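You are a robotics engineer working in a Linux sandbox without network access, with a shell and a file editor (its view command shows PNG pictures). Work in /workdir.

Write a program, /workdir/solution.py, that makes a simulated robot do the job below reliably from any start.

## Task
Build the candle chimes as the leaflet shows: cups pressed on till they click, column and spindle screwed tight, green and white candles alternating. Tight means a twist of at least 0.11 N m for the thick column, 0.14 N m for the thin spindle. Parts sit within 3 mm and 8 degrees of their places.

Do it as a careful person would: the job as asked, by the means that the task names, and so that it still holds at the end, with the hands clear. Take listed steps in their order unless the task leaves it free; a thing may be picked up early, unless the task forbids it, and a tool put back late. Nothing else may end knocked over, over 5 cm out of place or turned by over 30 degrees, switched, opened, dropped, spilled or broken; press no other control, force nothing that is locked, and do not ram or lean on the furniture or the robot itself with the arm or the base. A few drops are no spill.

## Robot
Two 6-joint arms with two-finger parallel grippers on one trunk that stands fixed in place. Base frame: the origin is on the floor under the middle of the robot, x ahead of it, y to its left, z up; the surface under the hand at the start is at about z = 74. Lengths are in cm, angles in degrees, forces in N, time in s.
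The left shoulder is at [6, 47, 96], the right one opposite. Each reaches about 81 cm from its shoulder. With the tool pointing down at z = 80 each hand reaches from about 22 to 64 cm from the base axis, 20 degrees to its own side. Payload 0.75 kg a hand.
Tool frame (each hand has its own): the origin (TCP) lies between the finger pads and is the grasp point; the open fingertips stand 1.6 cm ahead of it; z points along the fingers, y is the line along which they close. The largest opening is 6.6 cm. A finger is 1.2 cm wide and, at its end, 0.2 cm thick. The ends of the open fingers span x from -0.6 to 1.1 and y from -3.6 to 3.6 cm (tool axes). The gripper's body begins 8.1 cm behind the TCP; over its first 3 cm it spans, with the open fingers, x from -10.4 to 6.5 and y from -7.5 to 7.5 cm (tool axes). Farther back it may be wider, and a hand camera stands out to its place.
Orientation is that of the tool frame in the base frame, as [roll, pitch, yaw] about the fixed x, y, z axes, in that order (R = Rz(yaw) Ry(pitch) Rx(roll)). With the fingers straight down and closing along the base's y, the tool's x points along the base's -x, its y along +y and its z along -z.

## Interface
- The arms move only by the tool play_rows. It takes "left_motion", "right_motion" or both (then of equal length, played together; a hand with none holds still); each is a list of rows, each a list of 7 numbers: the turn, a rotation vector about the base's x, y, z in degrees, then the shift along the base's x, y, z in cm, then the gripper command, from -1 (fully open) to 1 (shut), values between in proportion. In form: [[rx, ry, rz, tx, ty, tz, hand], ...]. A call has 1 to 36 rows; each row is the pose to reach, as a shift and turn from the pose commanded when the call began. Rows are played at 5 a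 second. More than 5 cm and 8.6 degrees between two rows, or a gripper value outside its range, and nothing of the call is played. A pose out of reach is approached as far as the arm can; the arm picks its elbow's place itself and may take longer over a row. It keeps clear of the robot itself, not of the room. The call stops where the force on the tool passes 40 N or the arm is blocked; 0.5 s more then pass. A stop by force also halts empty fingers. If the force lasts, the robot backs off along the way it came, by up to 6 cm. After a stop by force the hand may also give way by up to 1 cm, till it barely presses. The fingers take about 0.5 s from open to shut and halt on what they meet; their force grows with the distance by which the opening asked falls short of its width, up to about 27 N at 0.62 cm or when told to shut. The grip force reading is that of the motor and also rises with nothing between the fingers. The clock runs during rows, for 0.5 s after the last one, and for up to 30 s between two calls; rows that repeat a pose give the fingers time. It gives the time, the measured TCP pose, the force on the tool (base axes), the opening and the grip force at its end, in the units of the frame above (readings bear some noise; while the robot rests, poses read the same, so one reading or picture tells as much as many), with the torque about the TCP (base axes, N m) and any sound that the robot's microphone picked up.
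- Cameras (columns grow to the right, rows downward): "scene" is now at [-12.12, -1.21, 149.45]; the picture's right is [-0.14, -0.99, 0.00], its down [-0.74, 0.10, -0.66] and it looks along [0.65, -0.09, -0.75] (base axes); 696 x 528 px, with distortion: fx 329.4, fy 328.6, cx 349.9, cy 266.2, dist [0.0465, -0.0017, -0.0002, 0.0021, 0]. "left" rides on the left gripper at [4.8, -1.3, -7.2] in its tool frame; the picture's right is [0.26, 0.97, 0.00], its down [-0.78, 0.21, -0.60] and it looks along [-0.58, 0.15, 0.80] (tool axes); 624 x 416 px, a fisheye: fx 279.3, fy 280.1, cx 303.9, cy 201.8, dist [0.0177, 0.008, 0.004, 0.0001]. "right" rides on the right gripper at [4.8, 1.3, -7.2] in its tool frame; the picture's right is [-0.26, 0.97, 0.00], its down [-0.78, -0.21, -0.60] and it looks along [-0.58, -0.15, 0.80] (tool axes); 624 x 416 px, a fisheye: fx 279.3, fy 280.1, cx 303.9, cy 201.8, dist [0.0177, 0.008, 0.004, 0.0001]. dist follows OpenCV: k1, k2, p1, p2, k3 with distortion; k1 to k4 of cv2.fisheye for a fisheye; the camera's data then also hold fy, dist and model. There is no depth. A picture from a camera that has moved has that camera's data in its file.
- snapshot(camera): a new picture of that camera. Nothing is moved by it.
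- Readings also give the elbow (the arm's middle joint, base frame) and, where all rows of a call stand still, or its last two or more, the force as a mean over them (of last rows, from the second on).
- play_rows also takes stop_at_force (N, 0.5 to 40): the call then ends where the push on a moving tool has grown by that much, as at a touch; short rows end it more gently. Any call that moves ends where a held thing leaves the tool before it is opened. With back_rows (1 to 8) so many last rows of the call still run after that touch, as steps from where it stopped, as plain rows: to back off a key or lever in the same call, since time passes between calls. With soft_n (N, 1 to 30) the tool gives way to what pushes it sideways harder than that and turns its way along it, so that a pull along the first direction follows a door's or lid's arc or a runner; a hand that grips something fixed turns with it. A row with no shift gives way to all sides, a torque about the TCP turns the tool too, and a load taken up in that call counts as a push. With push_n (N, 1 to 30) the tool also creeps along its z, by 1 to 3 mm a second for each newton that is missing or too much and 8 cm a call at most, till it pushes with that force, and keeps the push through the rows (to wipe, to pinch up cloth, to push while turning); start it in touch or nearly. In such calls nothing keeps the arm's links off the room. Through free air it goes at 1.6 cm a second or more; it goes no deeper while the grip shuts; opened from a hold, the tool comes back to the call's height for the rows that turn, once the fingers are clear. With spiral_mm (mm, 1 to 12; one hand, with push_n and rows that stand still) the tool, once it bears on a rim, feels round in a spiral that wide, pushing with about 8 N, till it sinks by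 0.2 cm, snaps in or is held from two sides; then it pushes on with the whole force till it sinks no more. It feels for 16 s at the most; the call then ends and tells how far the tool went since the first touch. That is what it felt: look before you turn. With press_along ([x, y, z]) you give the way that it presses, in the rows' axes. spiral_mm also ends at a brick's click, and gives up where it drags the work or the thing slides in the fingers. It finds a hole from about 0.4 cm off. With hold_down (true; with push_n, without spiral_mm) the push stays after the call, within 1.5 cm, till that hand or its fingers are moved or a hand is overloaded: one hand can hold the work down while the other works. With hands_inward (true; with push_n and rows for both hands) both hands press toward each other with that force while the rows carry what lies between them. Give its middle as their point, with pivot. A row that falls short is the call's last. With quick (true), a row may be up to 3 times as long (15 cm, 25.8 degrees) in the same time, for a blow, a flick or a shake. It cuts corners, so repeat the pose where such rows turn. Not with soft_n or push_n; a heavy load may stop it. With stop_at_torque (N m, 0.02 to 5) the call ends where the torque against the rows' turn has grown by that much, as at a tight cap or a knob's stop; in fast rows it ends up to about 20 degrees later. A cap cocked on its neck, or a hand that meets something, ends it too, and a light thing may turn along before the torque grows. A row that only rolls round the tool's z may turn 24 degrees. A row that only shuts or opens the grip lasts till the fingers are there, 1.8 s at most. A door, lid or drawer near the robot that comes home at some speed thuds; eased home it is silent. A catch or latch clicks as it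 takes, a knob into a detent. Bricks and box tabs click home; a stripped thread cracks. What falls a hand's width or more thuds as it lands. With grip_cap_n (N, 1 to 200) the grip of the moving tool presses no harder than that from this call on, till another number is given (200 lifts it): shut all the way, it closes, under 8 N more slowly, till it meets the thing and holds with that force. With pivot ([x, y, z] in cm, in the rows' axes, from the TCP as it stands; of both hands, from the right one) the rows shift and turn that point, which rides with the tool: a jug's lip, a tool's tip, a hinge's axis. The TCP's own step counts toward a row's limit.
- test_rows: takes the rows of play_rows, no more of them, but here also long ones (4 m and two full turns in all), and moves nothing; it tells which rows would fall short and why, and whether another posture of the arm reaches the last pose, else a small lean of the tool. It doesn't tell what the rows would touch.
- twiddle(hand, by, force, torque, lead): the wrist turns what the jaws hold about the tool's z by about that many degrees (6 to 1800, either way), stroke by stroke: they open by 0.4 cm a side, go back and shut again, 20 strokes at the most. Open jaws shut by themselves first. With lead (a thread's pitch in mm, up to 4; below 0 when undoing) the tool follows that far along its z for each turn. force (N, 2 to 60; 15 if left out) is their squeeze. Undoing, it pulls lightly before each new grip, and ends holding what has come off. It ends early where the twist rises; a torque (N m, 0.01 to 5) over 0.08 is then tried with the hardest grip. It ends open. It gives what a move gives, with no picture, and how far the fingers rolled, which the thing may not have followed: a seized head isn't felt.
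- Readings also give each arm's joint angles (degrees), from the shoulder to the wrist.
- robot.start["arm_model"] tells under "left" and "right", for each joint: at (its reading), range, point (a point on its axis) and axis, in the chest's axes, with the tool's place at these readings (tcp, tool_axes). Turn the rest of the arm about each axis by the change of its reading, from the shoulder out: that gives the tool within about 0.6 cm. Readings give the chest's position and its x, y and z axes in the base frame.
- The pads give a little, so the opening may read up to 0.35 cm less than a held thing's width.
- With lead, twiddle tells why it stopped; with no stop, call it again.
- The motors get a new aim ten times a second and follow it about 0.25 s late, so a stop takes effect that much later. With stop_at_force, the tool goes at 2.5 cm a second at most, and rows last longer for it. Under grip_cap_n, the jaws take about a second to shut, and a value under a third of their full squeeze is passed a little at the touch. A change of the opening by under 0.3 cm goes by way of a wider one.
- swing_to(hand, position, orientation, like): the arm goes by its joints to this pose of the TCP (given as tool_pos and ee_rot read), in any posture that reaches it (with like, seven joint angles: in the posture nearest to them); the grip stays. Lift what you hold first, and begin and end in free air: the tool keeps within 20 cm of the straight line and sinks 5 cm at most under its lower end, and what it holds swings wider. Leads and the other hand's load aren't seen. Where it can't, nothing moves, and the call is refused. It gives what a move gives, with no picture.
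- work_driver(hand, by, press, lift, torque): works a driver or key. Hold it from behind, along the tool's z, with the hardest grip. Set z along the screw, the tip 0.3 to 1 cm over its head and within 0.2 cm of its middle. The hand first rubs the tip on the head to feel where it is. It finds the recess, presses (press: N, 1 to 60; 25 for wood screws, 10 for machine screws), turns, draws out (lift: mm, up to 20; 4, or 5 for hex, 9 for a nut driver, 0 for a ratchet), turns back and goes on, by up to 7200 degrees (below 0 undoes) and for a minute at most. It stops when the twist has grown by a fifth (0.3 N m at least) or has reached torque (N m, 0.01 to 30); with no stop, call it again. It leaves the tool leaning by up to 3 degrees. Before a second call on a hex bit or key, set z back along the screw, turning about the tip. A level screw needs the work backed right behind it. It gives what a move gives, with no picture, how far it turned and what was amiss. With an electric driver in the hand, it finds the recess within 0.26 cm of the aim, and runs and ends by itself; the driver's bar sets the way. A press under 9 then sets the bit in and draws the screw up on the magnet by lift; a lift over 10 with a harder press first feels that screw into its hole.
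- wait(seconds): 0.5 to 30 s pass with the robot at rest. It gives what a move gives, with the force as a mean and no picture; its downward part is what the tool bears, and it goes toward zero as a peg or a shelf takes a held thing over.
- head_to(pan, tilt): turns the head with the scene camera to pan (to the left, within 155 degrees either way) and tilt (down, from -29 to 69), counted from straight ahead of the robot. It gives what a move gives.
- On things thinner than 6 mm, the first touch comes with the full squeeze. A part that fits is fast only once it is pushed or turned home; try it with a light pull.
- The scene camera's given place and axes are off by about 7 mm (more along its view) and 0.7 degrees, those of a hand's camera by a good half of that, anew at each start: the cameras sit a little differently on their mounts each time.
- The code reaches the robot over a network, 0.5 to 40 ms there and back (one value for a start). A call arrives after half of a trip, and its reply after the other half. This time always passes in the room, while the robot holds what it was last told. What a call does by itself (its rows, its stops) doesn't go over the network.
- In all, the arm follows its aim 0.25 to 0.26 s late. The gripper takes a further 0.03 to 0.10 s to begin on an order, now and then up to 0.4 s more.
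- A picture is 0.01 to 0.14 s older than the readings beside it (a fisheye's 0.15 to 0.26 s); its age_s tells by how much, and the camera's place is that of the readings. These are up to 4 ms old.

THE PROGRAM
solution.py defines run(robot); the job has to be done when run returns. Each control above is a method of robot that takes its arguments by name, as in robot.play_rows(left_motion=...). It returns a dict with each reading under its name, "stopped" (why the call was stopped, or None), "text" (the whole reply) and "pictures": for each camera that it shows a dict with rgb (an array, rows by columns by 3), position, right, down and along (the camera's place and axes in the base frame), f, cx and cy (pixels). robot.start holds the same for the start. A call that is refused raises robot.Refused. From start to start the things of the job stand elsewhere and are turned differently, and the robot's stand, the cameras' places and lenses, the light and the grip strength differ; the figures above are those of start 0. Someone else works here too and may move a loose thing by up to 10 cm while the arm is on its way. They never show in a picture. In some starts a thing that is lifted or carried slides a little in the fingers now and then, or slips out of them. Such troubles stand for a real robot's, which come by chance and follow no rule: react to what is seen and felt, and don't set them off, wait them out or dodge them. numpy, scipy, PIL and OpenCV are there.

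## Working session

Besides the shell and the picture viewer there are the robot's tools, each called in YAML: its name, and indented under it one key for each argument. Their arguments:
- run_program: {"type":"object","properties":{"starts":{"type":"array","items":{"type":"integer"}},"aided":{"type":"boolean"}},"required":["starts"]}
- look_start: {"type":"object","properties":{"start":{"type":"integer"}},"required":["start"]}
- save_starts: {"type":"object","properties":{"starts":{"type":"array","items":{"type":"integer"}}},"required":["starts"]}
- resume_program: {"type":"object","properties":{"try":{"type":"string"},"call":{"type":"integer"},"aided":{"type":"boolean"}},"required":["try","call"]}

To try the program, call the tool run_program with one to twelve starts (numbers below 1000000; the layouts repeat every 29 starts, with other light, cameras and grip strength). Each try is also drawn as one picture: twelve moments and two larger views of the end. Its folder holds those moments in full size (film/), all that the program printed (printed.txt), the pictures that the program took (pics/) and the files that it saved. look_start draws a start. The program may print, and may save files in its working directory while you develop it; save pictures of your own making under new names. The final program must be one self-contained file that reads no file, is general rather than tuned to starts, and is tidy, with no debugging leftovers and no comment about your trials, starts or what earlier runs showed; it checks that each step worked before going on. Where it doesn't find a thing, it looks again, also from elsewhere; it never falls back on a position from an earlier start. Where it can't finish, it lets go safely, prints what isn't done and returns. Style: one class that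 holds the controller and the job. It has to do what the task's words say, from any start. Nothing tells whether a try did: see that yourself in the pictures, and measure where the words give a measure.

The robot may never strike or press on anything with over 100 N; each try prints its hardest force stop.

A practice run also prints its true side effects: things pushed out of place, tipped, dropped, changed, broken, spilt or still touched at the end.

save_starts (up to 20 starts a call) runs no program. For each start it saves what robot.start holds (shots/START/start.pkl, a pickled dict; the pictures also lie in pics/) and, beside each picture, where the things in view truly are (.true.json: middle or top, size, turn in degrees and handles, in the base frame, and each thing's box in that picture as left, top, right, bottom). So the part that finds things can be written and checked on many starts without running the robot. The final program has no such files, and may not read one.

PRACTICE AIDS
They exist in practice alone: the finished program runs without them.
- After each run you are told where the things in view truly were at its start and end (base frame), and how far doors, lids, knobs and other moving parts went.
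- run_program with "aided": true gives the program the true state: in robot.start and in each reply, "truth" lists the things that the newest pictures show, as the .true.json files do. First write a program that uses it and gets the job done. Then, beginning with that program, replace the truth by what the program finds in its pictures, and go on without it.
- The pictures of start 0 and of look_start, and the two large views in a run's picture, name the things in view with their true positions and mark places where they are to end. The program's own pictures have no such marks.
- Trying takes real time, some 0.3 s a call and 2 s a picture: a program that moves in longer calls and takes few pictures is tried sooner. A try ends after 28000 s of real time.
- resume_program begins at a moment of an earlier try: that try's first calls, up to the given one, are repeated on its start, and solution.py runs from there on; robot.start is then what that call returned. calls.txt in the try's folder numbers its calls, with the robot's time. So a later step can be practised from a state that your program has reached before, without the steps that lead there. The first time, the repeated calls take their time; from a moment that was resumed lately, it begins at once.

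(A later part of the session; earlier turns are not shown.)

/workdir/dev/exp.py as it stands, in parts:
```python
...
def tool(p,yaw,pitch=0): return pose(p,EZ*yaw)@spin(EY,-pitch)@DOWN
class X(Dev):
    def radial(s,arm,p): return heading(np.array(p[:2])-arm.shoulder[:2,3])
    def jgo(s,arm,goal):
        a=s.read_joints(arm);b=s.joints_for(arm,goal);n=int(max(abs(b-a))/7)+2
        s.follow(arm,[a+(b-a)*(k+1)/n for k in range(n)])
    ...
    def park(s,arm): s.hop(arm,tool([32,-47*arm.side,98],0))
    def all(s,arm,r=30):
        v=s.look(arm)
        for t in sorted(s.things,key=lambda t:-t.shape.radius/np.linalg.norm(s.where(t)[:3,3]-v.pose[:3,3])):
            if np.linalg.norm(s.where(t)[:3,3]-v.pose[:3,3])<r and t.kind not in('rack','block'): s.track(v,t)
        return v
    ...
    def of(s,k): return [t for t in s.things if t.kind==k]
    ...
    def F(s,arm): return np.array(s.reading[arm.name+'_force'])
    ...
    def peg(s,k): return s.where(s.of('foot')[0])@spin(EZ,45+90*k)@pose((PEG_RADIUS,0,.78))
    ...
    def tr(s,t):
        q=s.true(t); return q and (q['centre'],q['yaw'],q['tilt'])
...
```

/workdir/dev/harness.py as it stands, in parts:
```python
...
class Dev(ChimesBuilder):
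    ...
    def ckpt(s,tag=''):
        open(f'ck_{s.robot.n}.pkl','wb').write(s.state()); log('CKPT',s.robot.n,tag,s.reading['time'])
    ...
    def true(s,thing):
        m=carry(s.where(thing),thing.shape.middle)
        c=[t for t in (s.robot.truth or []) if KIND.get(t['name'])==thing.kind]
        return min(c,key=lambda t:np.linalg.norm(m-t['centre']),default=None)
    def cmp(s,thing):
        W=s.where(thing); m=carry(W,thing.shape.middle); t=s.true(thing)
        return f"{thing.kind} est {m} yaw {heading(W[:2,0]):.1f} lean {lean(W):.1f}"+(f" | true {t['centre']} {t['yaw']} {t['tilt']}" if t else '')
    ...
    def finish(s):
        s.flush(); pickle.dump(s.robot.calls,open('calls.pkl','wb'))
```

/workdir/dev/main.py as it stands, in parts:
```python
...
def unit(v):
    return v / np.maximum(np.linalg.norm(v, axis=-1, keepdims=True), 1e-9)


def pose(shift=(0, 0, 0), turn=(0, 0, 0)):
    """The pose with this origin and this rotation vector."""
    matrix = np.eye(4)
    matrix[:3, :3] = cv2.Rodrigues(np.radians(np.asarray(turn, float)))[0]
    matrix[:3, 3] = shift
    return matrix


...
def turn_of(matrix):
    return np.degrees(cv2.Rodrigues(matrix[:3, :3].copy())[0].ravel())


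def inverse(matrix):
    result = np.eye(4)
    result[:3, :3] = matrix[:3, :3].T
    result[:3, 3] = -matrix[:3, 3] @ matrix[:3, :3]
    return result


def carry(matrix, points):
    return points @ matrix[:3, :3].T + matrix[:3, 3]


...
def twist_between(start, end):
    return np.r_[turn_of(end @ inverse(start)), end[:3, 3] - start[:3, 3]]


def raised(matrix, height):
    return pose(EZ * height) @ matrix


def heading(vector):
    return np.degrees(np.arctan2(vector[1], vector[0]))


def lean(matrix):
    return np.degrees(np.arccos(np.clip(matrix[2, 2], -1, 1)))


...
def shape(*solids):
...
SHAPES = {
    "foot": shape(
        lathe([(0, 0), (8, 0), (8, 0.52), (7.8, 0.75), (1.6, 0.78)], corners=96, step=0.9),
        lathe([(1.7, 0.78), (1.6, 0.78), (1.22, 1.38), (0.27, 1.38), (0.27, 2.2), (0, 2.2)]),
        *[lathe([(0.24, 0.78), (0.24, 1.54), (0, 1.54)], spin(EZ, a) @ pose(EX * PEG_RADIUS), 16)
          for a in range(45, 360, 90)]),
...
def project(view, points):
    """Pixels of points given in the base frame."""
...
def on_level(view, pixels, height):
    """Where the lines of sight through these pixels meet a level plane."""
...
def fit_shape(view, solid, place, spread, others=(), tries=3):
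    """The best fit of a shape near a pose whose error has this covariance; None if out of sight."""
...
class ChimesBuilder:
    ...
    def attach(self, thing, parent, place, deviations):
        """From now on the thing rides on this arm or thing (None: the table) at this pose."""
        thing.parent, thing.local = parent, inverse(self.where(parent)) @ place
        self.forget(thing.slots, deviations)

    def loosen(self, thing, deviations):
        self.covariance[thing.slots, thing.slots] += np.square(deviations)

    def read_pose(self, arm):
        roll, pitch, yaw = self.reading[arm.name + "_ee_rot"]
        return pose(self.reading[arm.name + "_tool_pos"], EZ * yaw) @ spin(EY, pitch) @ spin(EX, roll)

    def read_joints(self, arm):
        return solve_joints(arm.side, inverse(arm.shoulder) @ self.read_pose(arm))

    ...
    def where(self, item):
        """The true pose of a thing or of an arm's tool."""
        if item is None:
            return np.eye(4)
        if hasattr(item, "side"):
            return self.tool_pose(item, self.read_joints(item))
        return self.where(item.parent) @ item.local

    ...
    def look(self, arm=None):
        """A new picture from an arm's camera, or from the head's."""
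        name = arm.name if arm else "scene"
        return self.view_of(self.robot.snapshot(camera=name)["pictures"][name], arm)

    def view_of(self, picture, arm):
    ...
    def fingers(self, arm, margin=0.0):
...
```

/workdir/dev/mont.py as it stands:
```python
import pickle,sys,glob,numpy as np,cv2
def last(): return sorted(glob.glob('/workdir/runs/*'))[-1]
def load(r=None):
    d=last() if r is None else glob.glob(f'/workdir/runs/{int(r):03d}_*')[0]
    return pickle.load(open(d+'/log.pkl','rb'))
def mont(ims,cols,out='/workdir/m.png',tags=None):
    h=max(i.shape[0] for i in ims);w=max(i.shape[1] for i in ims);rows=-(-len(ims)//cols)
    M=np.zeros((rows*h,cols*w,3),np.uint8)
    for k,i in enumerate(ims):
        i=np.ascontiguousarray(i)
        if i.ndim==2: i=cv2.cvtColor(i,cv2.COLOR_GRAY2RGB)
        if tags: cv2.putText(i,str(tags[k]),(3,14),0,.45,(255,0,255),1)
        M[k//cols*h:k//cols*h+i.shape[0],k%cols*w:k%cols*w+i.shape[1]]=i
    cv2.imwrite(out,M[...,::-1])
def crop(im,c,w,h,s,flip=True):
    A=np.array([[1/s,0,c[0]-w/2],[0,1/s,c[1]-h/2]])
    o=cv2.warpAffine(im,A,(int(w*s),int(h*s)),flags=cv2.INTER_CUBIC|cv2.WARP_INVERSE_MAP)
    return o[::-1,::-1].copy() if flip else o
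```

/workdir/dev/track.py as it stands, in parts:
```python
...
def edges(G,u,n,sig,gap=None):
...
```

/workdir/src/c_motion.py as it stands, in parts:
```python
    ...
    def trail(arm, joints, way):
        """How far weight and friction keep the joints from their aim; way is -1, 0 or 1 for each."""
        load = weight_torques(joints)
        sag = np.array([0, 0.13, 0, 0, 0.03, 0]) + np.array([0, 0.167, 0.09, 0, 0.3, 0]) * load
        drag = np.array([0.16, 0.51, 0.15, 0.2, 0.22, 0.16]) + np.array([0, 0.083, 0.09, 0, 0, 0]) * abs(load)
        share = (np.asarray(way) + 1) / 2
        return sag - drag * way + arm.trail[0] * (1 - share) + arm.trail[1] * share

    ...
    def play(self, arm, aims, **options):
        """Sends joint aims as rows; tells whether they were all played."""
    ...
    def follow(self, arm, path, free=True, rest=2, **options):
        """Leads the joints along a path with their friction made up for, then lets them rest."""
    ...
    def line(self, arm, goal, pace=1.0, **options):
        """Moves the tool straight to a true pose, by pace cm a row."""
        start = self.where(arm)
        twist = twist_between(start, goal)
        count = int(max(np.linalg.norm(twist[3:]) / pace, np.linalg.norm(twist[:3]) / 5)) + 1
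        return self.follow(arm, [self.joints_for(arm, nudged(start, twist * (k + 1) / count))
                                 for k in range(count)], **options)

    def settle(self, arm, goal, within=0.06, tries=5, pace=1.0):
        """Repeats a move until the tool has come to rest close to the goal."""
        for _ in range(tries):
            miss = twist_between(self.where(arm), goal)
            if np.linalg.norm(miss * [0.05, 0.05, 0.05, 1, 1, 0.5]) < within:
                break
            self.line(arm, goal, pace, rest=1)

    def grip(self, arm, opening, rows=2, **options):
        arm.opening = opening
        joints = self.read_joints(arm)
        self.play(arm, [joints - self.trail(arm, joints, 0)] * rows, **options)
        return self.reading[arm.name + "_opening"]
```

```bash
cd /workdir && cat > solution.py <<'EOF'
import sys; sys.path.insert(0,'/workdir/dev')
from exp import *
def run(robot):
    s=X(robot,'/workdir/runs/018_start18/ck_30.pkl')
    try:
        L,R=s.arms; foot=s.of('foot')[0]; a=R
        def st(tag): q=s.read_joints(a); print(s.robot.n,tag,'pos',s.where(a)[:3,3],'lag',q-a.aim,'F',s.F(a),s.reading['right_opening'],s.tr(foot))
        W=s.where(a)
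        s.line(a,pose((-3,-11,0))@W,.6,free=False); st('drag')
        s.grip(a,3); s.line(a,raised(s.where(a),6)); st('off')
        t=s.true(foot); s.attach(foot,None,pose(np.r_[t['centre'][:2],74],EZ*t['yaw']),[0,0,1,.1,.1,0]); s.all(a,25)
        k=min(range(4),key=lambda k:-s.peg(k)[0,3]); p=s.peg(k)[:3,3]; G=tool(p+EZ*1.65,s.radial(a,p))@pose(-EX*.2)
        s.settle(a,raised(G,2),.1); s.settle(a,G,.1); s.grip(a,0,3); st('peg')
        s.line(a,pose((-2,9,0))@G,.6,free=False); st('drag')
        s.grip(a,3); s.line(a,raised(s.where(a),6)); st('off')
    finally: s.finish()
EOF
cat > dev/lay.py <<'EOF'
import json,numpy as np,cv2,sys
sys.path.insert(0,'/workdir/dev'); from mont import mont
ims=[]
for k in range(29):
    T=json.load(open(f'/workdir/shots/{k}/pics/000_scene.true.json'))
    T=T if isinstance(T,list) else T.get('things',T)
    S=2.4; im=np.full((int(70*S),int(125*S),3),255,np.uint8); P=lambda p:(int((55-p[1])*S),int((85-p[0])*S))
    for y in (47,-47): cv2.circle(im,P((6,y)),int(55*S),(200,200,200))
    cv2.line(im,P((18.3,55)),P((18.3,-70)),(0,0,0))
    for t in T:
        n=t['name']; r={'chimes foot':8,'fan wheel':7.3,'bell':1.7}.get(n,1.3)
        col={'chimes foot':(200,160,0),'fan wheel':(200,100,0),'bell':(120,120,120),'candle cup':(255,0,0),'thick column':(0,0,255),'thin spindle':(0,200,255),'bell bar':(200,0,200),'clover striker':(0,0,0)}.get(n,(0,160,0))
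        if n=='bell bar':
            a=np.radians(t['yaw']); d=5.4*np.array([np.cos(a),np.sin(a),0]); cv2.line(im,P(t['centre']+d),P(t['centre']-d),col,4)
        else: cv2.circle(im,P(t['centre']),int(r*S),col,-1)
    ims.append(im)
mont(ims,5,tags=range(29))
EOF
python dev/lay.py
```

```text
(no output)
```

resume_program:
  try: "018_start18"
  call: 30
  aided: true

```text
start 18: the program ran to its end; ended at 81 s after 13 calls; force stops 0; side effects: none; picture: runs/019_start18/film.png
truly, at the start (base frame, cm): chimes foot middle [33.2, -5.0, 75.1], turned -56.0 degrees; green chime candle middle [41.4, 27.7, 77.6], turned -112.0 degrees; white chime candle middle [39.5, 23.0, 77.6], turned -112.0 degrees; green chime candle middle [37.6, 18.4, 77.6], turned -112.0 degrees; white chime candle middle [35.8, 13.8, 77.6], turned -112.0 degrees; bell bar middle [35.3, -34.7, 76.0], turned 148.0 degrees; bell middle [26.1, -31.4, 75.3], turned -82.0 degrees; bell middle [23.3, -46.2, 75.3], turned -164.0 degrees; fan wheel middle [42.5, -55.1, 75.7], turned 84.0 degrees; clover striker middle [49.0, -16.8, 79.0], turned -84.0 degrees; clover striker middle [49.6, -22.8, 79.0], turned -84.0 degrees; candle cup middle [52.5, 26.7, 75.4], turned -18.0 degrees; candle cup middle [50.8, 39.7, 75.4], turned 127.0 degrees; candle cup middle [29.4, 11.6, 75.4], turned 151.0 degrees; candle cup middle [21.3, 12.1, 75.4], turned 22.0 degrees; thick column middle [56.4, 17.0, 77.8], turned -156.0 degrees
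truly, at the end (base frame, cm): chimes foot middle [28.9, -10.3, 75.1], turned -24.0 degrees; green chime candle middle [41.4, 27.7, 77.6], turned -112.0 degrees; white chime candle middle [39.5, 23.0, 77.6], turned -112.0 degrees; green chime candle middle [37.6, 18.4, 77.6], turned -112.0 degrees; white chime candle middle [35.8, 13.8, 77.6], turned -112.0 degrees; bell bar middle [35.3, -34.7, 76.0], turned 148.0 degrees; bell middle [26.1, -31.4, 75.3], turned -82.0 degrees; bell middle [23.3, -46.2, 75.3], turned -164.0 degrees; fan wheel middle [42.5, -55.1, 75.7], turned 84.0 degrees; clover striker middle [49.0, -16.8, 79.0], turned -84.0 degrees; clover striker middle [49.6, -22.8, 79.0], turned -84.0 degrees; candle cup middle [52.5, 26.7, 75.4], turned -18.0 degrees; candle cup middle [50.8, 39.7, 75.4], turned 127.0 degrees; candle cup middle [29.4, 11.6, 75.4], turned 151.0 degrees; candle cup middle [21.3, 12.1, 75.4], turned 22.0 degrees; thick column middle [56.4, 17.0, 77.8], turned -156.0 degrees
31 drag pos [ 30.14 -15.33  77.03] lag [ 0.67  2.31 -0.67  0.35  0.    0.44] F [ 8.7 15.9 -3.1] 0.53 ([30.1, -15.4, 75.1], -56.0, 0)
33 off pos [ 29.87 -15.52  82.97] lag [-0.05  1.96  0.87  0.1  -0.25 -0.23] F [-0.8  0.  -8.5] 3.04 ([30.1, -15.4, 75.1], -56.0, 0)
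40 peg pos [ 35.42 -16.17  76.39] lag [-0.06  1.27  0.08  0.02  0.16 -0.22] F [-0.3 -1.9  0.5] 0.57 ([30.1, -15.4, 75.1], -56.0, 0)
41 drag pos [34.   -8.11 76.34] lag [-1.27  0.27  0.86 -0.68  0.37 -0.59] F [ -5.  -20.1   5.6] 0.57 ([28.9, -10.3, 75.1], -24.0, 0)
43 off pos [33.72 -7.93 82.22] lag [-0.12  2.5   1.03  0.08 -0.65 -0.24] F [-0.2  0.  -6.2] 2.97 ([28.9, -10.3, 75.1], -24.0, 0)
```

View /workdir/m.png

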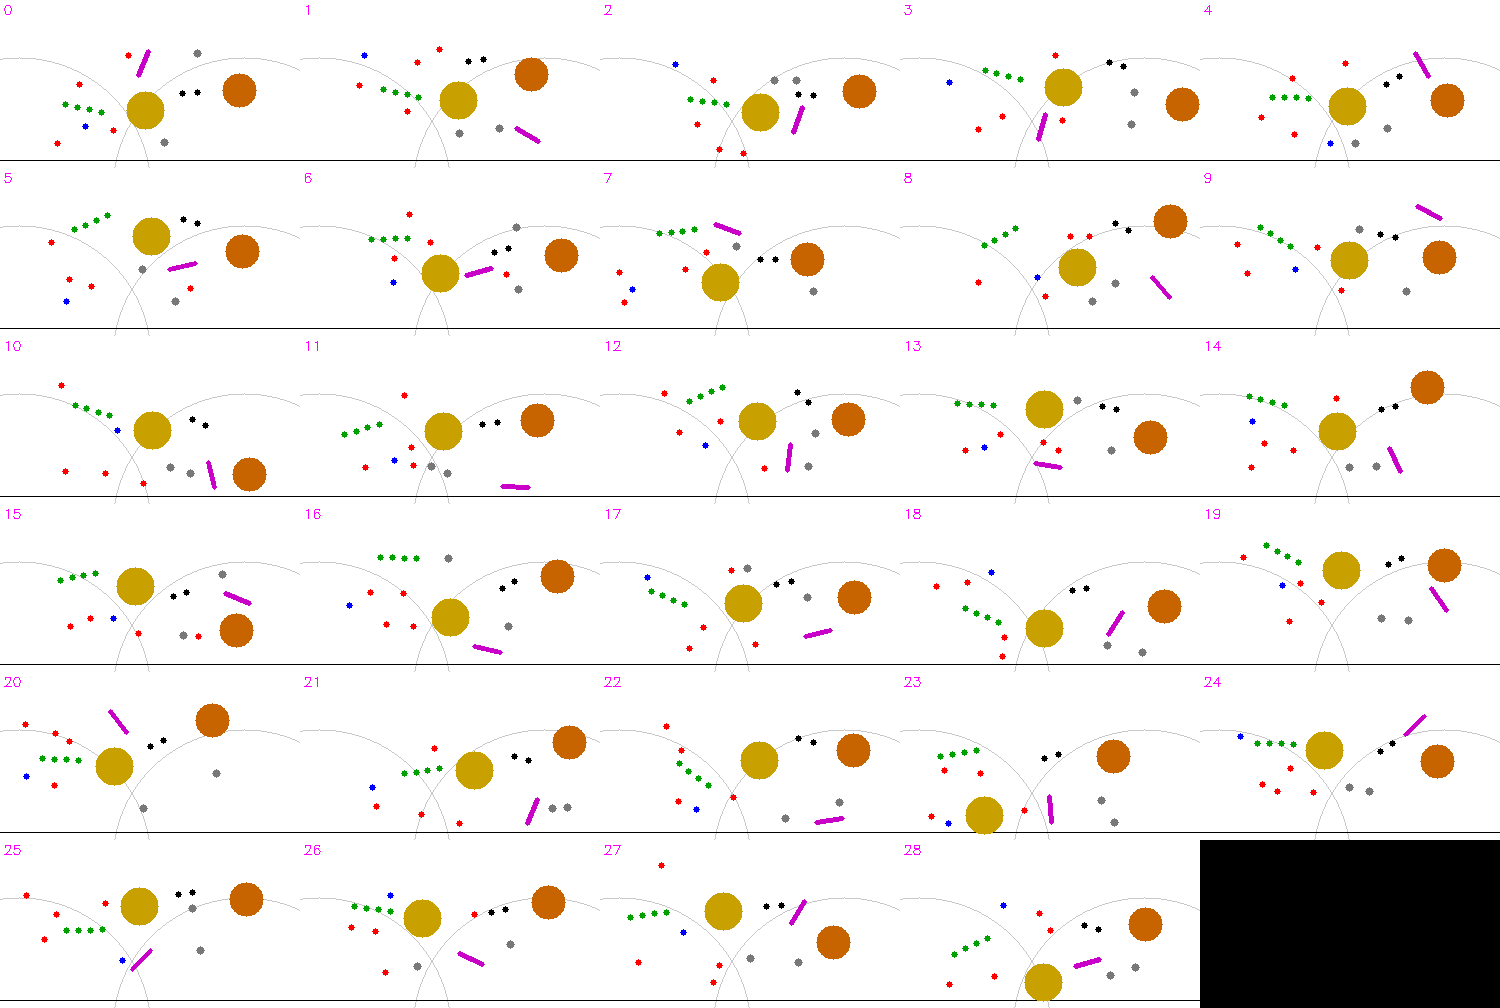

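```bash
cd /workdir && cat > solution.py <<'EOF'
import sys; sys.path.insert(0,'/workdir/dev')
from exp import *
def run(robot):
    s=X(robot,'/workdir/runs/009_start18/ck_16.pkl')
    try:
        L,R=s.arms; a=L
        s.reading=s.robot.head_to(pan=15,tilt=30)
        for q6 in (30,120,-60,-150):
            q0=s.read_joints(a); q=np.array([70,-5,80,0,15,q6.__float__()]); n=20
            s.follow(a,[q0+(q-q0)*(k+1)/n for k in range(n)]); s.look(); print(s.where(a)[:3,3])
    finally: s.finish()
EOF
```

```text
(no output)
```

resume_program:
  try: "009_start18"
  call: 16
  aided: true

```text
start 18: the program ran to its end; ended at 58 s after 10 calls; force stops 0; side effects: none; picture: runs/020_start18/film.png
truly, at the start (base frame, cm): chimes foot middle [33.2, -5.0, 75.1], turned -56.0 degrees; green chime candle middle [41.4, 27.7, 77.6], turned -112.0 degrees; white chime candle middle [39.5, 23.0, 77.6], turned -112.0 degrees; green chime candle middle [37.6, 18.4, 77.6], turned -112.0 degrees; white chime candle middle [35.8, 13.8, 77.6], turned -112.0 degrees; bell bar middle [35.3, -34.7, 76.0], turned 148.0 degrees; bell middle [26.1, -31.4, 75.3], turned -82.0 degrees; bell middle [23.3, -46.2, 75.3], turned -164.0 degrees; fan wheel middle [42.5, -55.1, 75.7], turned 84.0 degrees; clover striker middle [49.0, -16.8, 79.0], turned -84.0 degrees; clover striker middle [49.6, -22.8, 79.0], turned -84.0 degrees; candle cup middle [52.5, 26.7, 75.4], turned -18.0 degrees; candle cup middle [50.8, 39.7, 75.4], turned 127.0 degrees; candle cup middle [29.4, 11.6, 75.4], turned 151.0 degrees; candle cup middle [21.3, 12.1, 75.4], turned 22.0 degrees; thick column middle [56.4, 17.0, 77.8], turned -156.0 degrees
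truly, at the end (base frame, cm): chimes foot middle [33.2, -5.0, 75.1], turned -56.0 degrees; green chime candle middle [41.4, 27.7, 77.6], turned -112.0 degrees; white chime candle middle [39.5, 23.0, 77.6], turned -112.0 degrees; green chime candle middle [37.6, 18.4, 77.6], turned -112.0 degrees; white chime candle middle [35.8, 13.8, 77.6], turned -112.0 degrees; bell bar middle [35.3, -34.7, 76.0], turned 148.0 degrees; bell middle [26.1, -31.4, 75.3], turned -82.0 degrees; bell middle [23.3, -46.2, 75.3], turned -164.0 degrees; fan wheel middle [42.5, -55.1, 75.7], turned 84.0 degrees; clover striker middle [49.0, -16.8, 79.0], turned -84.0 degrees; clover striker middle [49.6, -22.8, 79.0], turned -84.0 degrees; candle cup middle [52.5, 26.7, 75.4], turned -18.0 degrees; candle cup middle [50.8, 39.7, 75.4], turned 127.0 degrees; candle cup middle [29.4, 11.6, 75.4], turned 151.0 degrees; candle cup middle [21.3, 12.1, 75.4], turned 22.0 degrees; thick column middle [56.4, 17.0, 77.8], turned -156.0 degrees
[ 23.9   -2.12 133.79]
[ 24.04  -2.09 133.49]
[ 23.85  -1.98 133.91]
[ 24.03  -2.1  133.45]
```

```bash
cd /workdir && cat > dev/off.py <<'EOF'
"""offline: load per-picture state"""
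import sys,pickle,glob; sys.path.insert(0,'/workdir/dev')
from main import *
from mont import mont,crop
np.set_printoptions(precision=2,suppress=True,linewidth=200)
def load(path,cls=ChimesBuilder):
    st,pic,arm,truth=pickle.load(open(path,'rb'))
    s=cls.__new__(cls); s.__dict__.update(pickle.loads(st)); s.covariance=np.float64(s.covariance)
    for t in s.things: t.shape=SHAPES[t.kind]
    pic['rgb']=cv2.imdecode(pic['rgb'],1); a=next((a for a in s.arms if a.name==arm),None)
    return s,s.view_of(pic,a),truth
EOF
cat > dev/t9.py <<'EOF'
from off import *
ims=[]
for p in sorted(glob.glob('/workdir/runs/020_start18/ov/*.pkl')):
    s,v,_=load(p); W=s.where(s.arms[0]); eye=carry(inverse(W),v.pose[:3,3]); ax=0 if abs(eye[1])>abs(eye[0]) else 1
    S=20; z,u=np.meshgrid(np.arange(-32,3,1/S),np.arange(12,-12,-1/S)); P=np.zeros(z.shape+(3,)); P[...,2]=z; P[...,ax]=u
    px=project(v,carry(W,P.reshape(-1,3))).reshape(z.shape+(2,)); im=cv2.remap(v.rgb,np.float32(px),None,cv2.INTER_CUBIC); im=np.uint8(255*(im/255)**.5)
    for zz in range(-30,3,2):
        for uu in range(-10,11,2): cv2.circle(im,(int((zz+32)*S),int((12-uu)*S)),2 if zz%10==0 or uu==0 else 1,(255,0,0),-1)
    cv2.putText(im,'up=+'+'xy'[ax]+str(eye.round()),(5,15),0,.5,(0,0,255)); ims.append(im)
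mont(ims,2)
EOF
cd dev && python t9.py
```

```text
(no output)
```

View /workdir/m.png

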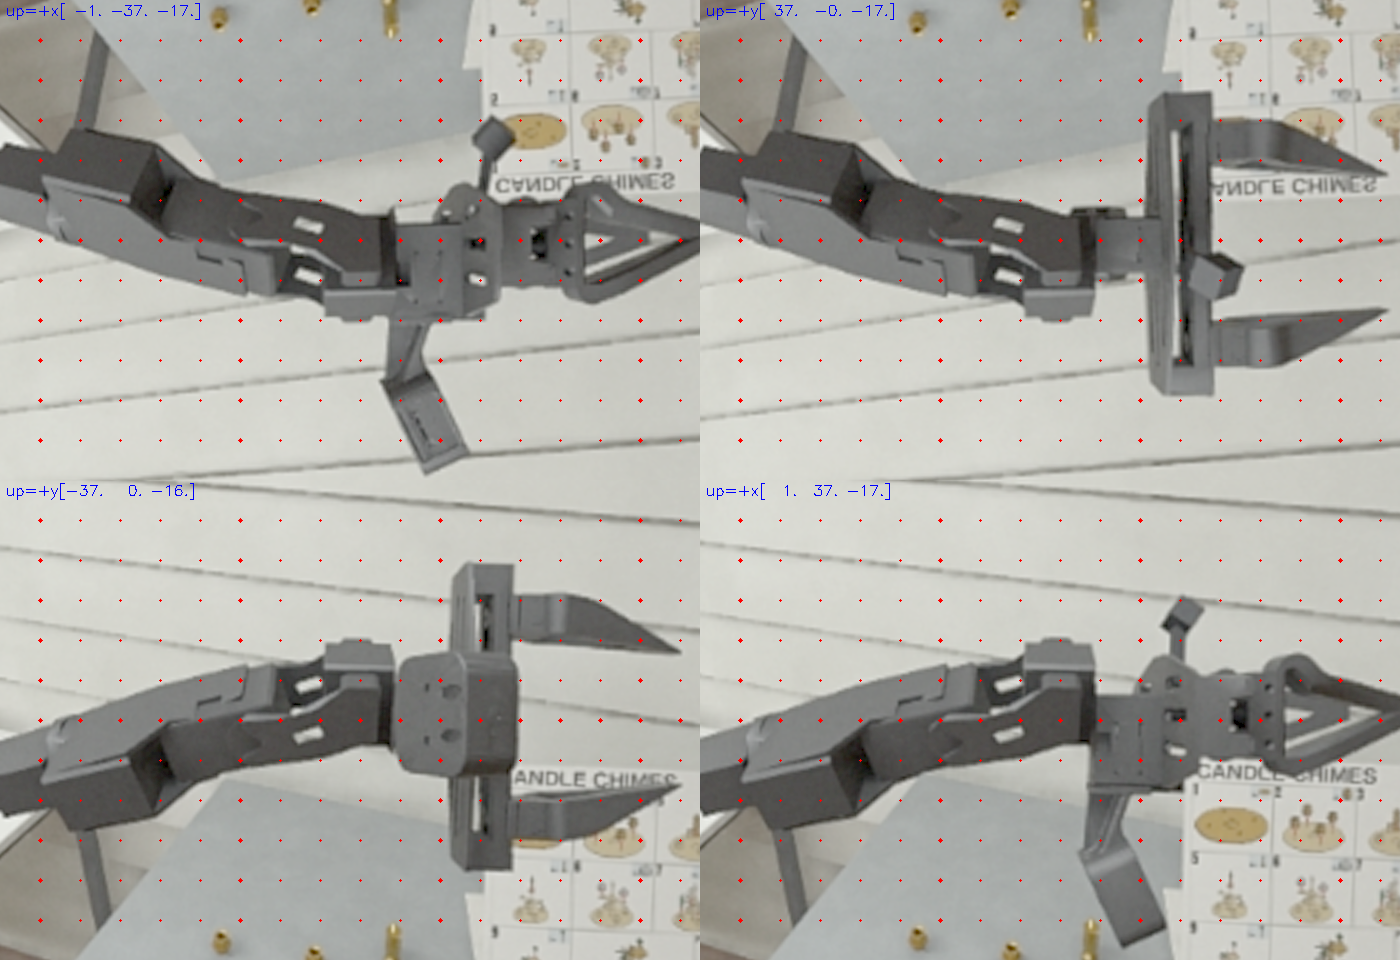

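```bash
cd /workdir && cat > solution.py <<'EOF'
import sys; sys.path.insert(0,'/workdir/dev')
from exp import *
def run(robot):
    s=X(robot,'/workdir/runs/009_start18/ck_16.pkl')
    try:
        L,R=s.arms; a=L
        s.jgo(a,tool([27,5,86],-63))
        q0=s.read_joints(a); c=q0-s.trail(a,q0,0); P0=s.read_pose(a)
        def st(tag): q=s.read_joints(a); print(tag,q-q0,twist_between(P0,s.read_pose(a)),s.F(a))
        for k in range(6): s.play(a,[c]*2); st('still')
        for k in range(10): s.play(a,[c+(-1)**k*np.array([0,.1,0,0,0,0])]*2); st('q2 .1')
        for k in range(10): s.play(a,[c+(-1)**k*np.array([0,.6,0,0,0,0])]*2); st('q2 .6')
        for k in range(14): s.play(a,[c+np.array([0,.8+k*.15,0,0,0,0])]*2); st('q2 ramp')
    finally: s.finish()
EOF
```

```text
(no output)
```

resume_program:
  try: "009_start18"
  call: 16
  aided: true

```text
start 18: the program ran to its end; ended at 72 s after 41 calls; force stops 0; side effects: none; picture: runs/021_start18/film.png
truly, at the start (base frame, cm): chimes foot middle [33.2, -5.0, 75.1], turned -56.0 degrees; green chime candle middle [41.4, 27.7, 77.6], turned -112.0 degrees; white chime candle middle [39.5, 23.0, 77.6], turned -112.0 degrees; green chime candle middle [37.6, 18.4, 77.6], turned -112.0 degrees; white chime candle middle [35.8, 13.8, 77.6], turned -112.0 degrees; bell bar middle [35.3, -34.7, 76.0], turned 148.0 degrees; bell middle [26.1, -31.4, 75.3], turned -82.0 degrees; bell middle [23.3, -46.2, 75.3], turned -164.0 degrees; fan wheel middle [42.5, -55.1, 75.7], turned 84.0 degrees; clover striker middle [49.0, -16.8, 79.0], turned -84.0 degrees; clover striker middle [49.6, -22.8, 79.0], turned -84.0 degrees; candle cup middle [52.5, 26.7, 75.4], turned -18.0 degrees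; candle cup middle [50.8, 39.7, 75.4], turned 127.0 degrees; candle cup middle [29.4, 11.6, 75.4], turned 151.0 degrees; candle cup middle [21.3, 12.1, 75.4], turned 22.0 degrees; thick column middle [56.4, 17.0, 77.8], turned -156.0 degrees
truly, at the end (base frame, cm): chimes foot middle [33.2, -5.0, 75.1], turned -56.0 degrees; green chime candle middle [41.4, 27.7, 77.6], turned -112.0 degrees; white chime candle middle [39.5, 23.0, 77.6], turned -112.0 degrees; green chime candle middle [37.6, 18.4, 77.6], turned -112.0 degrees; white chime candle middle [35.8, 13.8, 77.6], turned -112.0 degrees; bell bar middle [35.3, -34.7, 76.0], turned 148.0 degrees; bell middle [26.1, -31.4, 75.3], turned -82.0 degrees; bell middle [23.3, -46.2, 75.3], turned -164.0 degrees; fan wheel middle [42.5, -55.1, 75.7], turned 84.0 degrees; clover striker middle [49.0, -16.8, 79.0], turned -84.0 degrees; clover striker middle [49.6, -22.8, 79.0], turned -84.0 degrees; candle cup middle [29.4, 11.6, 75.4], turned 151.0 degrees; candle cup middle [21.3, 12.1, 75.4], turned 22.0 degrees; thick column middle [56.4, 17.0, 77.8], turned -156.0 degrees; thin spindle middle [38.8, -26.4, 78.3], turned 30.0 degrees; candle block middle [38.6, 20.7, 74.9], turned -112.0 degrees
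.1 -0.8]
q2 .1 [ 0.13 -0.08  0.09 -0.11 -0.02  0.18] [ 0.04 -0.09  0.   -0.08  0.    0.02] [-1.1  1.9 -1.7]
q2 .6 [ 0.12 -0.08  0.07 -0.11  0.01  0.17] [ 0.04 -0.09  0.   -0.07  0.    0.03] [-2.6  3.8  1. ]
q2 .6 [ 0.09 -0.13  0.13 -0.11 -0.11  0.14] [-0.04 -0.13  0.   -0.04  0.    0.04] [-0.1  0.8 -3.3]
q2 .6 [ 0.12 -0.12  0.1  -0.11 -0.08  0.17] [-0.04 -0.13  0.   -0.06 -0.02  0.05] [ 0.5 -1.2  2.2]
q2 .6 [ 0.08 -0.13  0.14 -0.   -0.21  0.08] [-0.18 -0.09 -0.   -0.05 -0.04  0.04] [  5.2 -10.8  -2.3]
q2 .6 [ 0.08 -0.13  0.1  -0.   -0.17  0.18] [-0.18 -0.09  0.1  -0.05 -0.05  0.06] [ 1.9 -4.9  2.4]
q2 .6 [ 0.08 -0.15  0.14 -0.11  0.02  0.12] [ 0.04 -0.09  0.   -0.05  0.04  0.06] [-0.3  0.9 -3. ]
q2 .6 [ 0.09 -0.17  0.15 -0.11 -0.08  0.14] [-0.04 -0.13  0.   -0.05  0.01  0.07] [-0.7 -0.2  1.7]
q2 .6 [ 0.1  -0.14  0.09 -0.11  0.05  0.15] [ 0.04 -0.09  0.   -0.06  0.02  0.07] [ 2.  -5.2 -2.6]
q2 .6 [ 0.1  -0.16  0.14 -0.11 -0.17  0.25] [-0.13 -0.18  0.1  -0.04 -0.03  0.07] [ 1.8 -4.1  2.4]
q2 .6 [ 0.06 -0.17  0.17 -0.   -0.2   0.16] [-0.18 -0.09  0.1  -0.04 -0.02  0.06] [  6.  -11.3  -1.2]
q2 ramp [ 0.13 -0.18  0.19 -0.22 -0.11  0.23] [-0.   -0.22  0.   -0.05  0.02  0.06] [-5.1 11.3 -0.9]
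q2 ramp [ 0.13 -0.17  0.16 -0.22 -0.09  0.23] [-0.   -0.22  0.   -0.05  0.01  0.06] [-3.8  7.   1.8]
q2 ramp [ 0.11  0.13  0.11 -0.11 -0.04  0.16] [ 0.22 -0.    0.   -0.08  0.04 -0.16] [-6.1 10.5  0.8]
q2 ramp [ 0.1   0.16  0.07 -0.11 -0.04  0.15] [ 0.22 -0.    0.   -0.07  0.03 -0.17] [-1.1  0.7  3.2]
q2 ramp [ 0.11  0.2   0.06 -0.11 -0.06  0.16] [ 0.22 -0.    0.   -0.07  0.02 -0.19] [-0.2 -0.8  4.4]
q2 ramp [ 0.11  0.36  0.11  0.   -0.17  0.21] [ 0.27  0.13  0.1  -0.11  0.02 -0.35] [-2.6  4.5  2.6]
q2 ramp [ 0.1   0.42  0.04  0.   -0.07  0.2 ] [ 0.36  0.18  0.1  -0.11  0.03 -0.37] [-1.5  2.9  3.3]
q2 ramp [0.1  1.   0.02 0.01 0.08 0.19] [ 0.98  0.49  0.1  -0.17  0.16 -0.83] [-6.2 11.9 -0.3]
q2 ramp [ 0.09  1.01 -0.03  0.01  0.11  0.19] [ 0.98  0.49  0.1  -0.16  0.15 -0.82] [-4.1  8.4  1.6]
q2 ramp [ 0.09  1.02 -0.02  0.01  0.1   0.19] [ 0.98  0.49  0.1  -0.16  0.15 -0.83] [-1.1  2.4  3.4]
q2 ramp [ 0.09  1.05 -0.04  0.01 -0.02  0.19] [ 0.89  0.45  0.1  -0.14  0.11 -0.85] [-0.8  2.2  3.5]
q2 ramp [ 0.1   1.33  0.09  0.01 -0.01  0.19] [ 1.25  0.63  0.1  -0.2   0.22 -1.13] [-3.8  5.8  1.2]
q2 ramp [0.1  1.4  0.04 0.01 0.06 0.2 ] [ 1.34  0.67  0.1  -0.21  0.23 -1.17] [-2.3  5.3  3.1]
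q2 ramp [0.08 1.52 0.03 0.01 0.05 0.18] [ 1.43  0.72  0.1  -0.2   0.25 -1.26] [-0.2  2.7  3.8]
```

```bash
cd /workdir && ls runs/017_start18/ck* && cat > solution.py <<'EOF'
import sys; sys.path.insert(0,'/workdir/dev')
from exp import *
def run(robot):
    s=X(robot,'/workdir/runs/017_start18/ck_76.pkl')
    try:
        L,R=s.arms; foot=s.of('foot')[0]; c=s.of('column')[0]
        s.grip(L,4); s.loosen(foot,[0,0,1,.2,.2,0]); s.attach(c,foot,raised(s.where(foot),1.38),[0,0,0,0,0,.1])
        s.line(L,raised(s.where(L),6)); s.all(L,25); print(s.cmp(c),s.cmp(foot)); s.park(L)
        p=np.array([35.3,-34.7,74])
        for yaw,pitch in ((20,0),(-60,0),(110,0),(20,35)):
            s.jgo(R,tool(p+EZ*12,yaw,pitch)@pose(EX*(7 if pitch==0 else 14))); s.look(R); print([t for t in s.robot.truth if 'bar' in t['name']][:2] if yaw==110 else '')
        s.ckpt(); print(s.robot.n)
    finally: s.finish()
EOF
```

```text
runs/017_start18/ck_52.pkl
runs/017_start18/ck_60.pkl
runs/017_start18/ck_68.pkl
runs/017_start18/ck_76.pkl
```

resume_program:
  try: "017_start18"
  call: 76
  aided: true

```text
start 18: the program ran to its end; ended at 151 s after 16 calls; force stops 0; side effects: none; picture: runs/022_start18/film.png
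truly, at the start (base frame, cm): chimes foot middle [33.2, -5.0, 75.1], turned -56.0 degrees; green chime candle middle [41.4, 27.7, 77.6], turned -112.0 degrees; white chime candle middle [39.5, 23.0, 77.6], turned -112.0 degrees; green chime candle middle [37.6, 18.4, 77.6], turned -112.0 degrees; white chime candle middle [35.8, 13.8, 77.6], turned -112.0 degrees; bell bar middle [35.3, -34.7, 76.0], turned 148.0 degrees; bell middle [26.1, -31.4, 75.3], turned -82.0 degrees; bell middle [23.3, -46.2, 75.3], turned -164.0 degrees; fan wheel middle [42.5, -55.1, 75.7], turned 84.0 degrees; clover striker middle [49.0, -16.8, 79.0], turned -84.0 degrees; clover striker middle [49.6, -22.8, 79.0], turned -84.0 degrees; candle cup middle [52.5, 26.7, 75.4], turned -18.0 degrees; candle cup middle [50.8, 39.7, 75.4], turned 127.0 degrees; candle cup middle [29.4, 11.6, 75.4], turned 151.0 degrees; candle cup middle [21.3, 12.1, 75.4], turned 22.0 degrees; thick column middle [56.4, 17.0, 77.8], turned -156.0 degrees
truly, at the end (base frame, cm): chimes foot middle [33.2, -4.8, 75.1], turned -57.0 degrees; green chime candle middle [41.4, 27.7, 77.6], turned -112.0 degrees; white chime candle middle [39.5, 23.0, 77.6], turned -112.0 degrees; green chime candle middle [37.6, 18.4, 77.6], turned -112.0 degrees; white chime candle middle [35.8, 13.8, 77.6], turned -112.0 degrees; bell bar middle [35.3, -34.7, 76.0], turned 148.0 degrees; bell middle [26.1, -31.4, 75.3], turned -82.0 degrees; bell middle [23.3, -46.2, 75.3], turned -164.0 degrees; fan wheel middle [42.5, -55.1, 75.7], turned 84.0 degrees; clover striker middle [49.0, -16.8, 79.0], turned -84.0 degrees; clover striker middle [49.6, -22.8, 79.0], turned -84.0 degrees; candle cup middle [52.5, 26.7, 75.4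], turned -18.0 degrees; candle cup middle [50.8, 39.7, 75.4], turned 127.0 degrees; candle cup middle [29.4, 11.6, 75.4], turned 151.0 degrees; candle cup middle [21.3, 12.1, 75.4], turned 22.0 degrees; thick column middle [33.2, -4.8, 79.2], turned 170.0 degrees
column est [33.05 -4.77 79.19] yaw -56.5 lean 0.0 | true [33.2, -4.8, 79.2] 170.0 0 foot est [33.05 -4.77 75.1 ] yaw -56.5 lean 0.0 | true [33.2, -4.8, 75.1] -57.0 0


[{'name': 'bell bar', 'centre': [35.3, -34.7, 76.0], 'size': [10.8, 1.8, 1.8], 'yaw': 148.0, 'tilt': 13, 'foot_top_z': [74.0, 77.9]}]
91   >> ["right hand out of reach, approached as far as the arm can: row 17 (row 17: the arm would meet the robot's body; short by 0.7 cm and 3.0 degrees)"]

92
```

```bash
cd /workdir && cat > dev/sh.py <<'EOF'
"""sh.py run [n ...] : montage of overlays"""
import sys,glob,cv2; sys.path.insert(0,'/workdir/dev')
from mont import *
a=sys.argv[1]; d=glob.glob(f'/workdir/runs/{a}*' if '_' not in a else f'/workdir/runs/{a}')[0]
ns=[x for x in sys.argv[2:] if x[0]!='-']; z='-z' in sys.argv
fs=[f'{d}/ov/{int(n):04d}.jpg' for n in ns] or sorted(glob.glob(d+'/ov/*.jpg'))[-6:]
ims=[cv2.imread(f)[...,::-1] for f in fs]
if z: ims=[i[120:620,330:970] for i in ims]
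elif len(ims)>1: ims=[cv2.resize(i,None,fx=.5,fy=.5,interpolation=cv2.INTER_AREA) for i in ims]
mont(ims,min(len(ims),2 if len(ims)<=4 else 3),tags=[f[-8:-4] for f in fs])
EOF
python dev/sh.py 022
```

```text
(no output)
```

View /workdir/m.png

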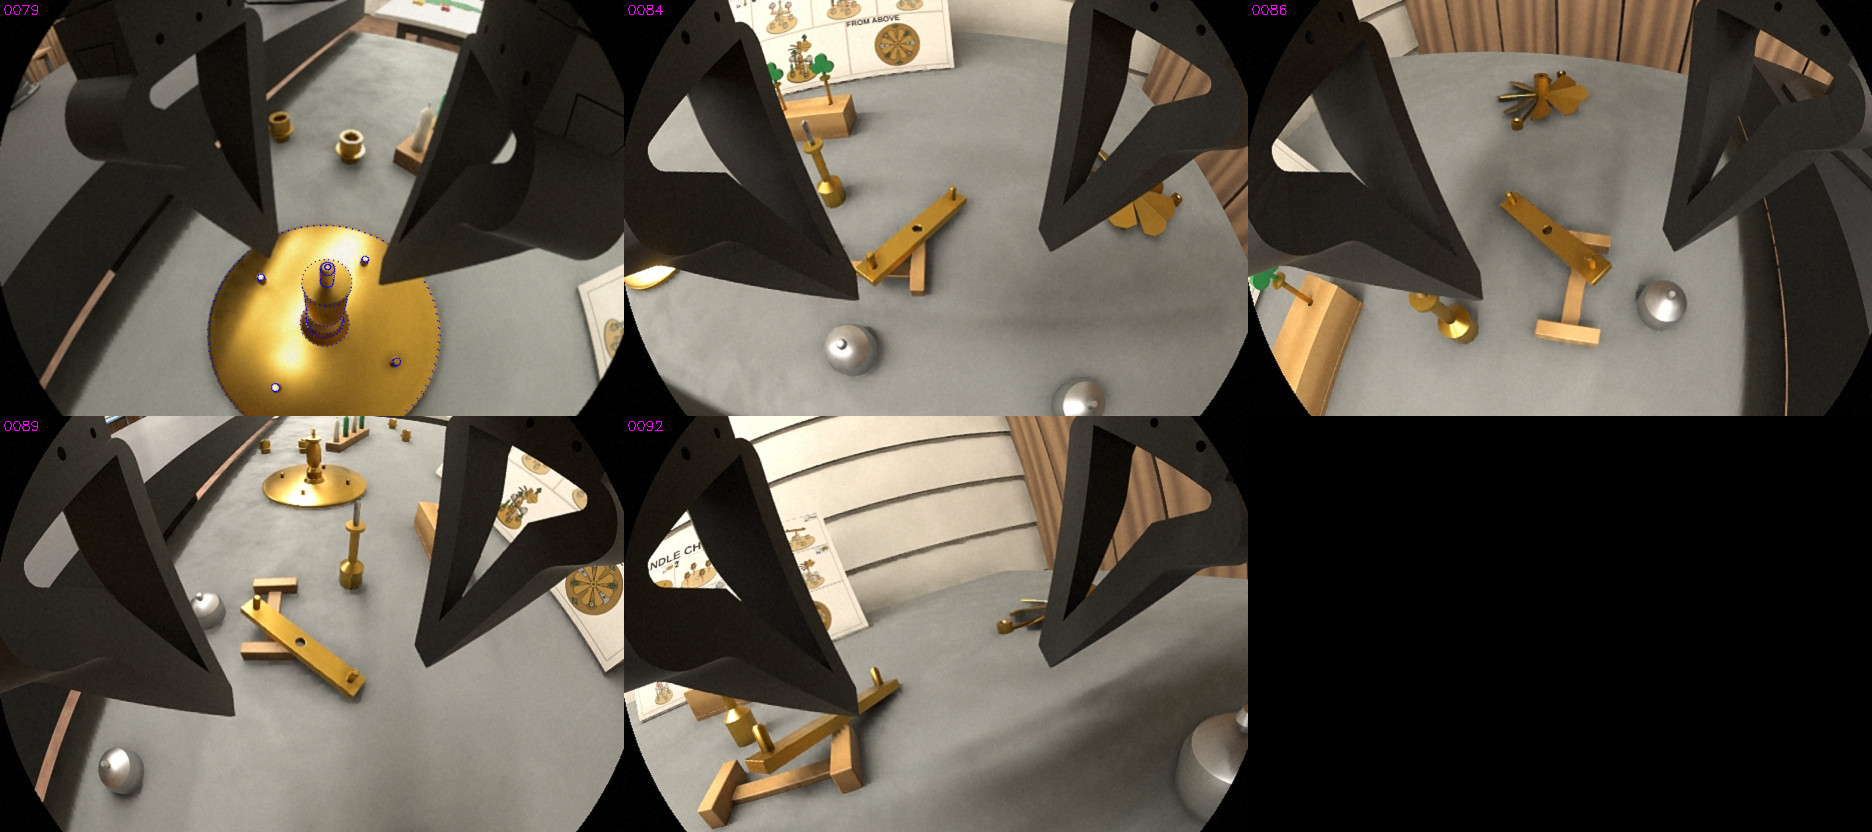

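```bash
cd /workdir/dev && export OMP_NUM_THREADS=1 && cat > t10.py <<'EOF'
from off import *
V=[load(f'/workdir/runs/022_start18/ov/{n:04d}.pkl') for n in (84,86,89,92)]
def ray(v,px):
    px=np.array([623-px[0],415-px[1]]); p=on_level(v,[px],60)[0]; return v.pose[:3,3],unit(p-v.pose[:3,3])
def tri(*obs):
    A=np.zeros((3,3));b=np.zeros(3)
    for k,px in obs:
        o,d=ray(V[k][1],px); M=np.eye(3)-np.outer(d,d); A+=M;b+=M@o
    return np.linalg.solve(A,b)
p1=tri((0,(249,256)),(1,(342,263)),(2,(256,181))); p2=tri((0,(328,187)),(1,(261,195)),(2,(355,259))); print(p1,p2,np.linalg.norm(p1-p2))
x=unit(p1-p2); y=unit(np.cross(EZ,x)); B=np.eye(4); B[:3,:3]=np.c_[x,y,np.cross(x,y)]; B[:3,3]=(p1+p2)/2-1.72*B[:3,2]
for s,v,_ in V[:3]:
    f=fit_shape(v,SHAPES['bar'],B,np.diag([4,4,2,.2,.2,.2])**2,s.fingers(v.arm,.1)); print(f.score,f.pose[:3,3],turn_of(f.pose),lean(f.pose)); B=f.pose
a=on_level(V[2][1],[[623-275,415-166]],75.2)[0]; b=on_level(V[2][1],[[623-269,415-232]],75.2)[0]; print(a,b,np.linalg.norm(a-b))
P=pose(np.r_[((a+b)/2)[:2],74],EZ*heading(a-b))
def mk(d,w,l,h,bw,bh): return shape(box(2*d-w,bw,bh),*[box(w,l,h,pose(EX*x)) for x in(-d,d)])
par=np.array([3.,1,4.2,1.2,1,.5])
def sc(par): return sum(fit_shape(v,mk(*par),P,np.diag([.3,.3,2,.2,.2,.05])**2,s.fingers(v.arm,.1)+[(SHAPES['bar'],B)],1).score for s,v,_ in V[1:])
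best=sc(par)
for st in (.15,.08):
    for k in range(6):
        for sg in(1,-1):
            q=par.copy(); q[k]+=sg*st; z=sc(q)
            if z>best: best,par=z,q
print(par,best/3,P[:3,3],heading(P[:2,0]))
ims=[]
for s,v,_ in V[1:]:
    f=fit_shape(v,mk(*par),P,np.diag([.3,.3,2,.2,.2,.05])**2,[(SHAPES['bar'],B)],1); c=project(v,P[None,:3,3])[0]; im=crop(v.rgb,c,180,130,3,False)
    for u in project(v,carry(f.pose,f.edges.points)): cv2.circle(im,tuple(((u-c+[90,65])*3).astype(int)),1,(0,0,255),-1)
    ims.append(im[::-1,::-1])
mont(ims,3)
EOF
python t10.py
```

```text
[ 31.66 -32.13  77.3 ] [ 39.27 -36.99  75.73] 9.164208463340634
0.816366780319528 [ 35.24 -34.63  74.97] [ 14.19   4.2  147.04] 11.040090101432364
0.6423559201556345 [ 35.05 -34.73  74.9 ] [ 15.21   2.19 147.62] 11.435379811275768
0.8677360538719878 [ 35.19 -34.57  75.15] [ 16.05   3.72 148.03] 12.236387254108084
[ 32.12 -28.05  75.2 ] [ 32.97 -35.04  75.2 ] 7.04495374502347
[3.   0.93 4.05 1.12 1.07 0.65] 0.6353589420815924 [ 32.55 -31.54  74.  ] 96.88572099795479
```

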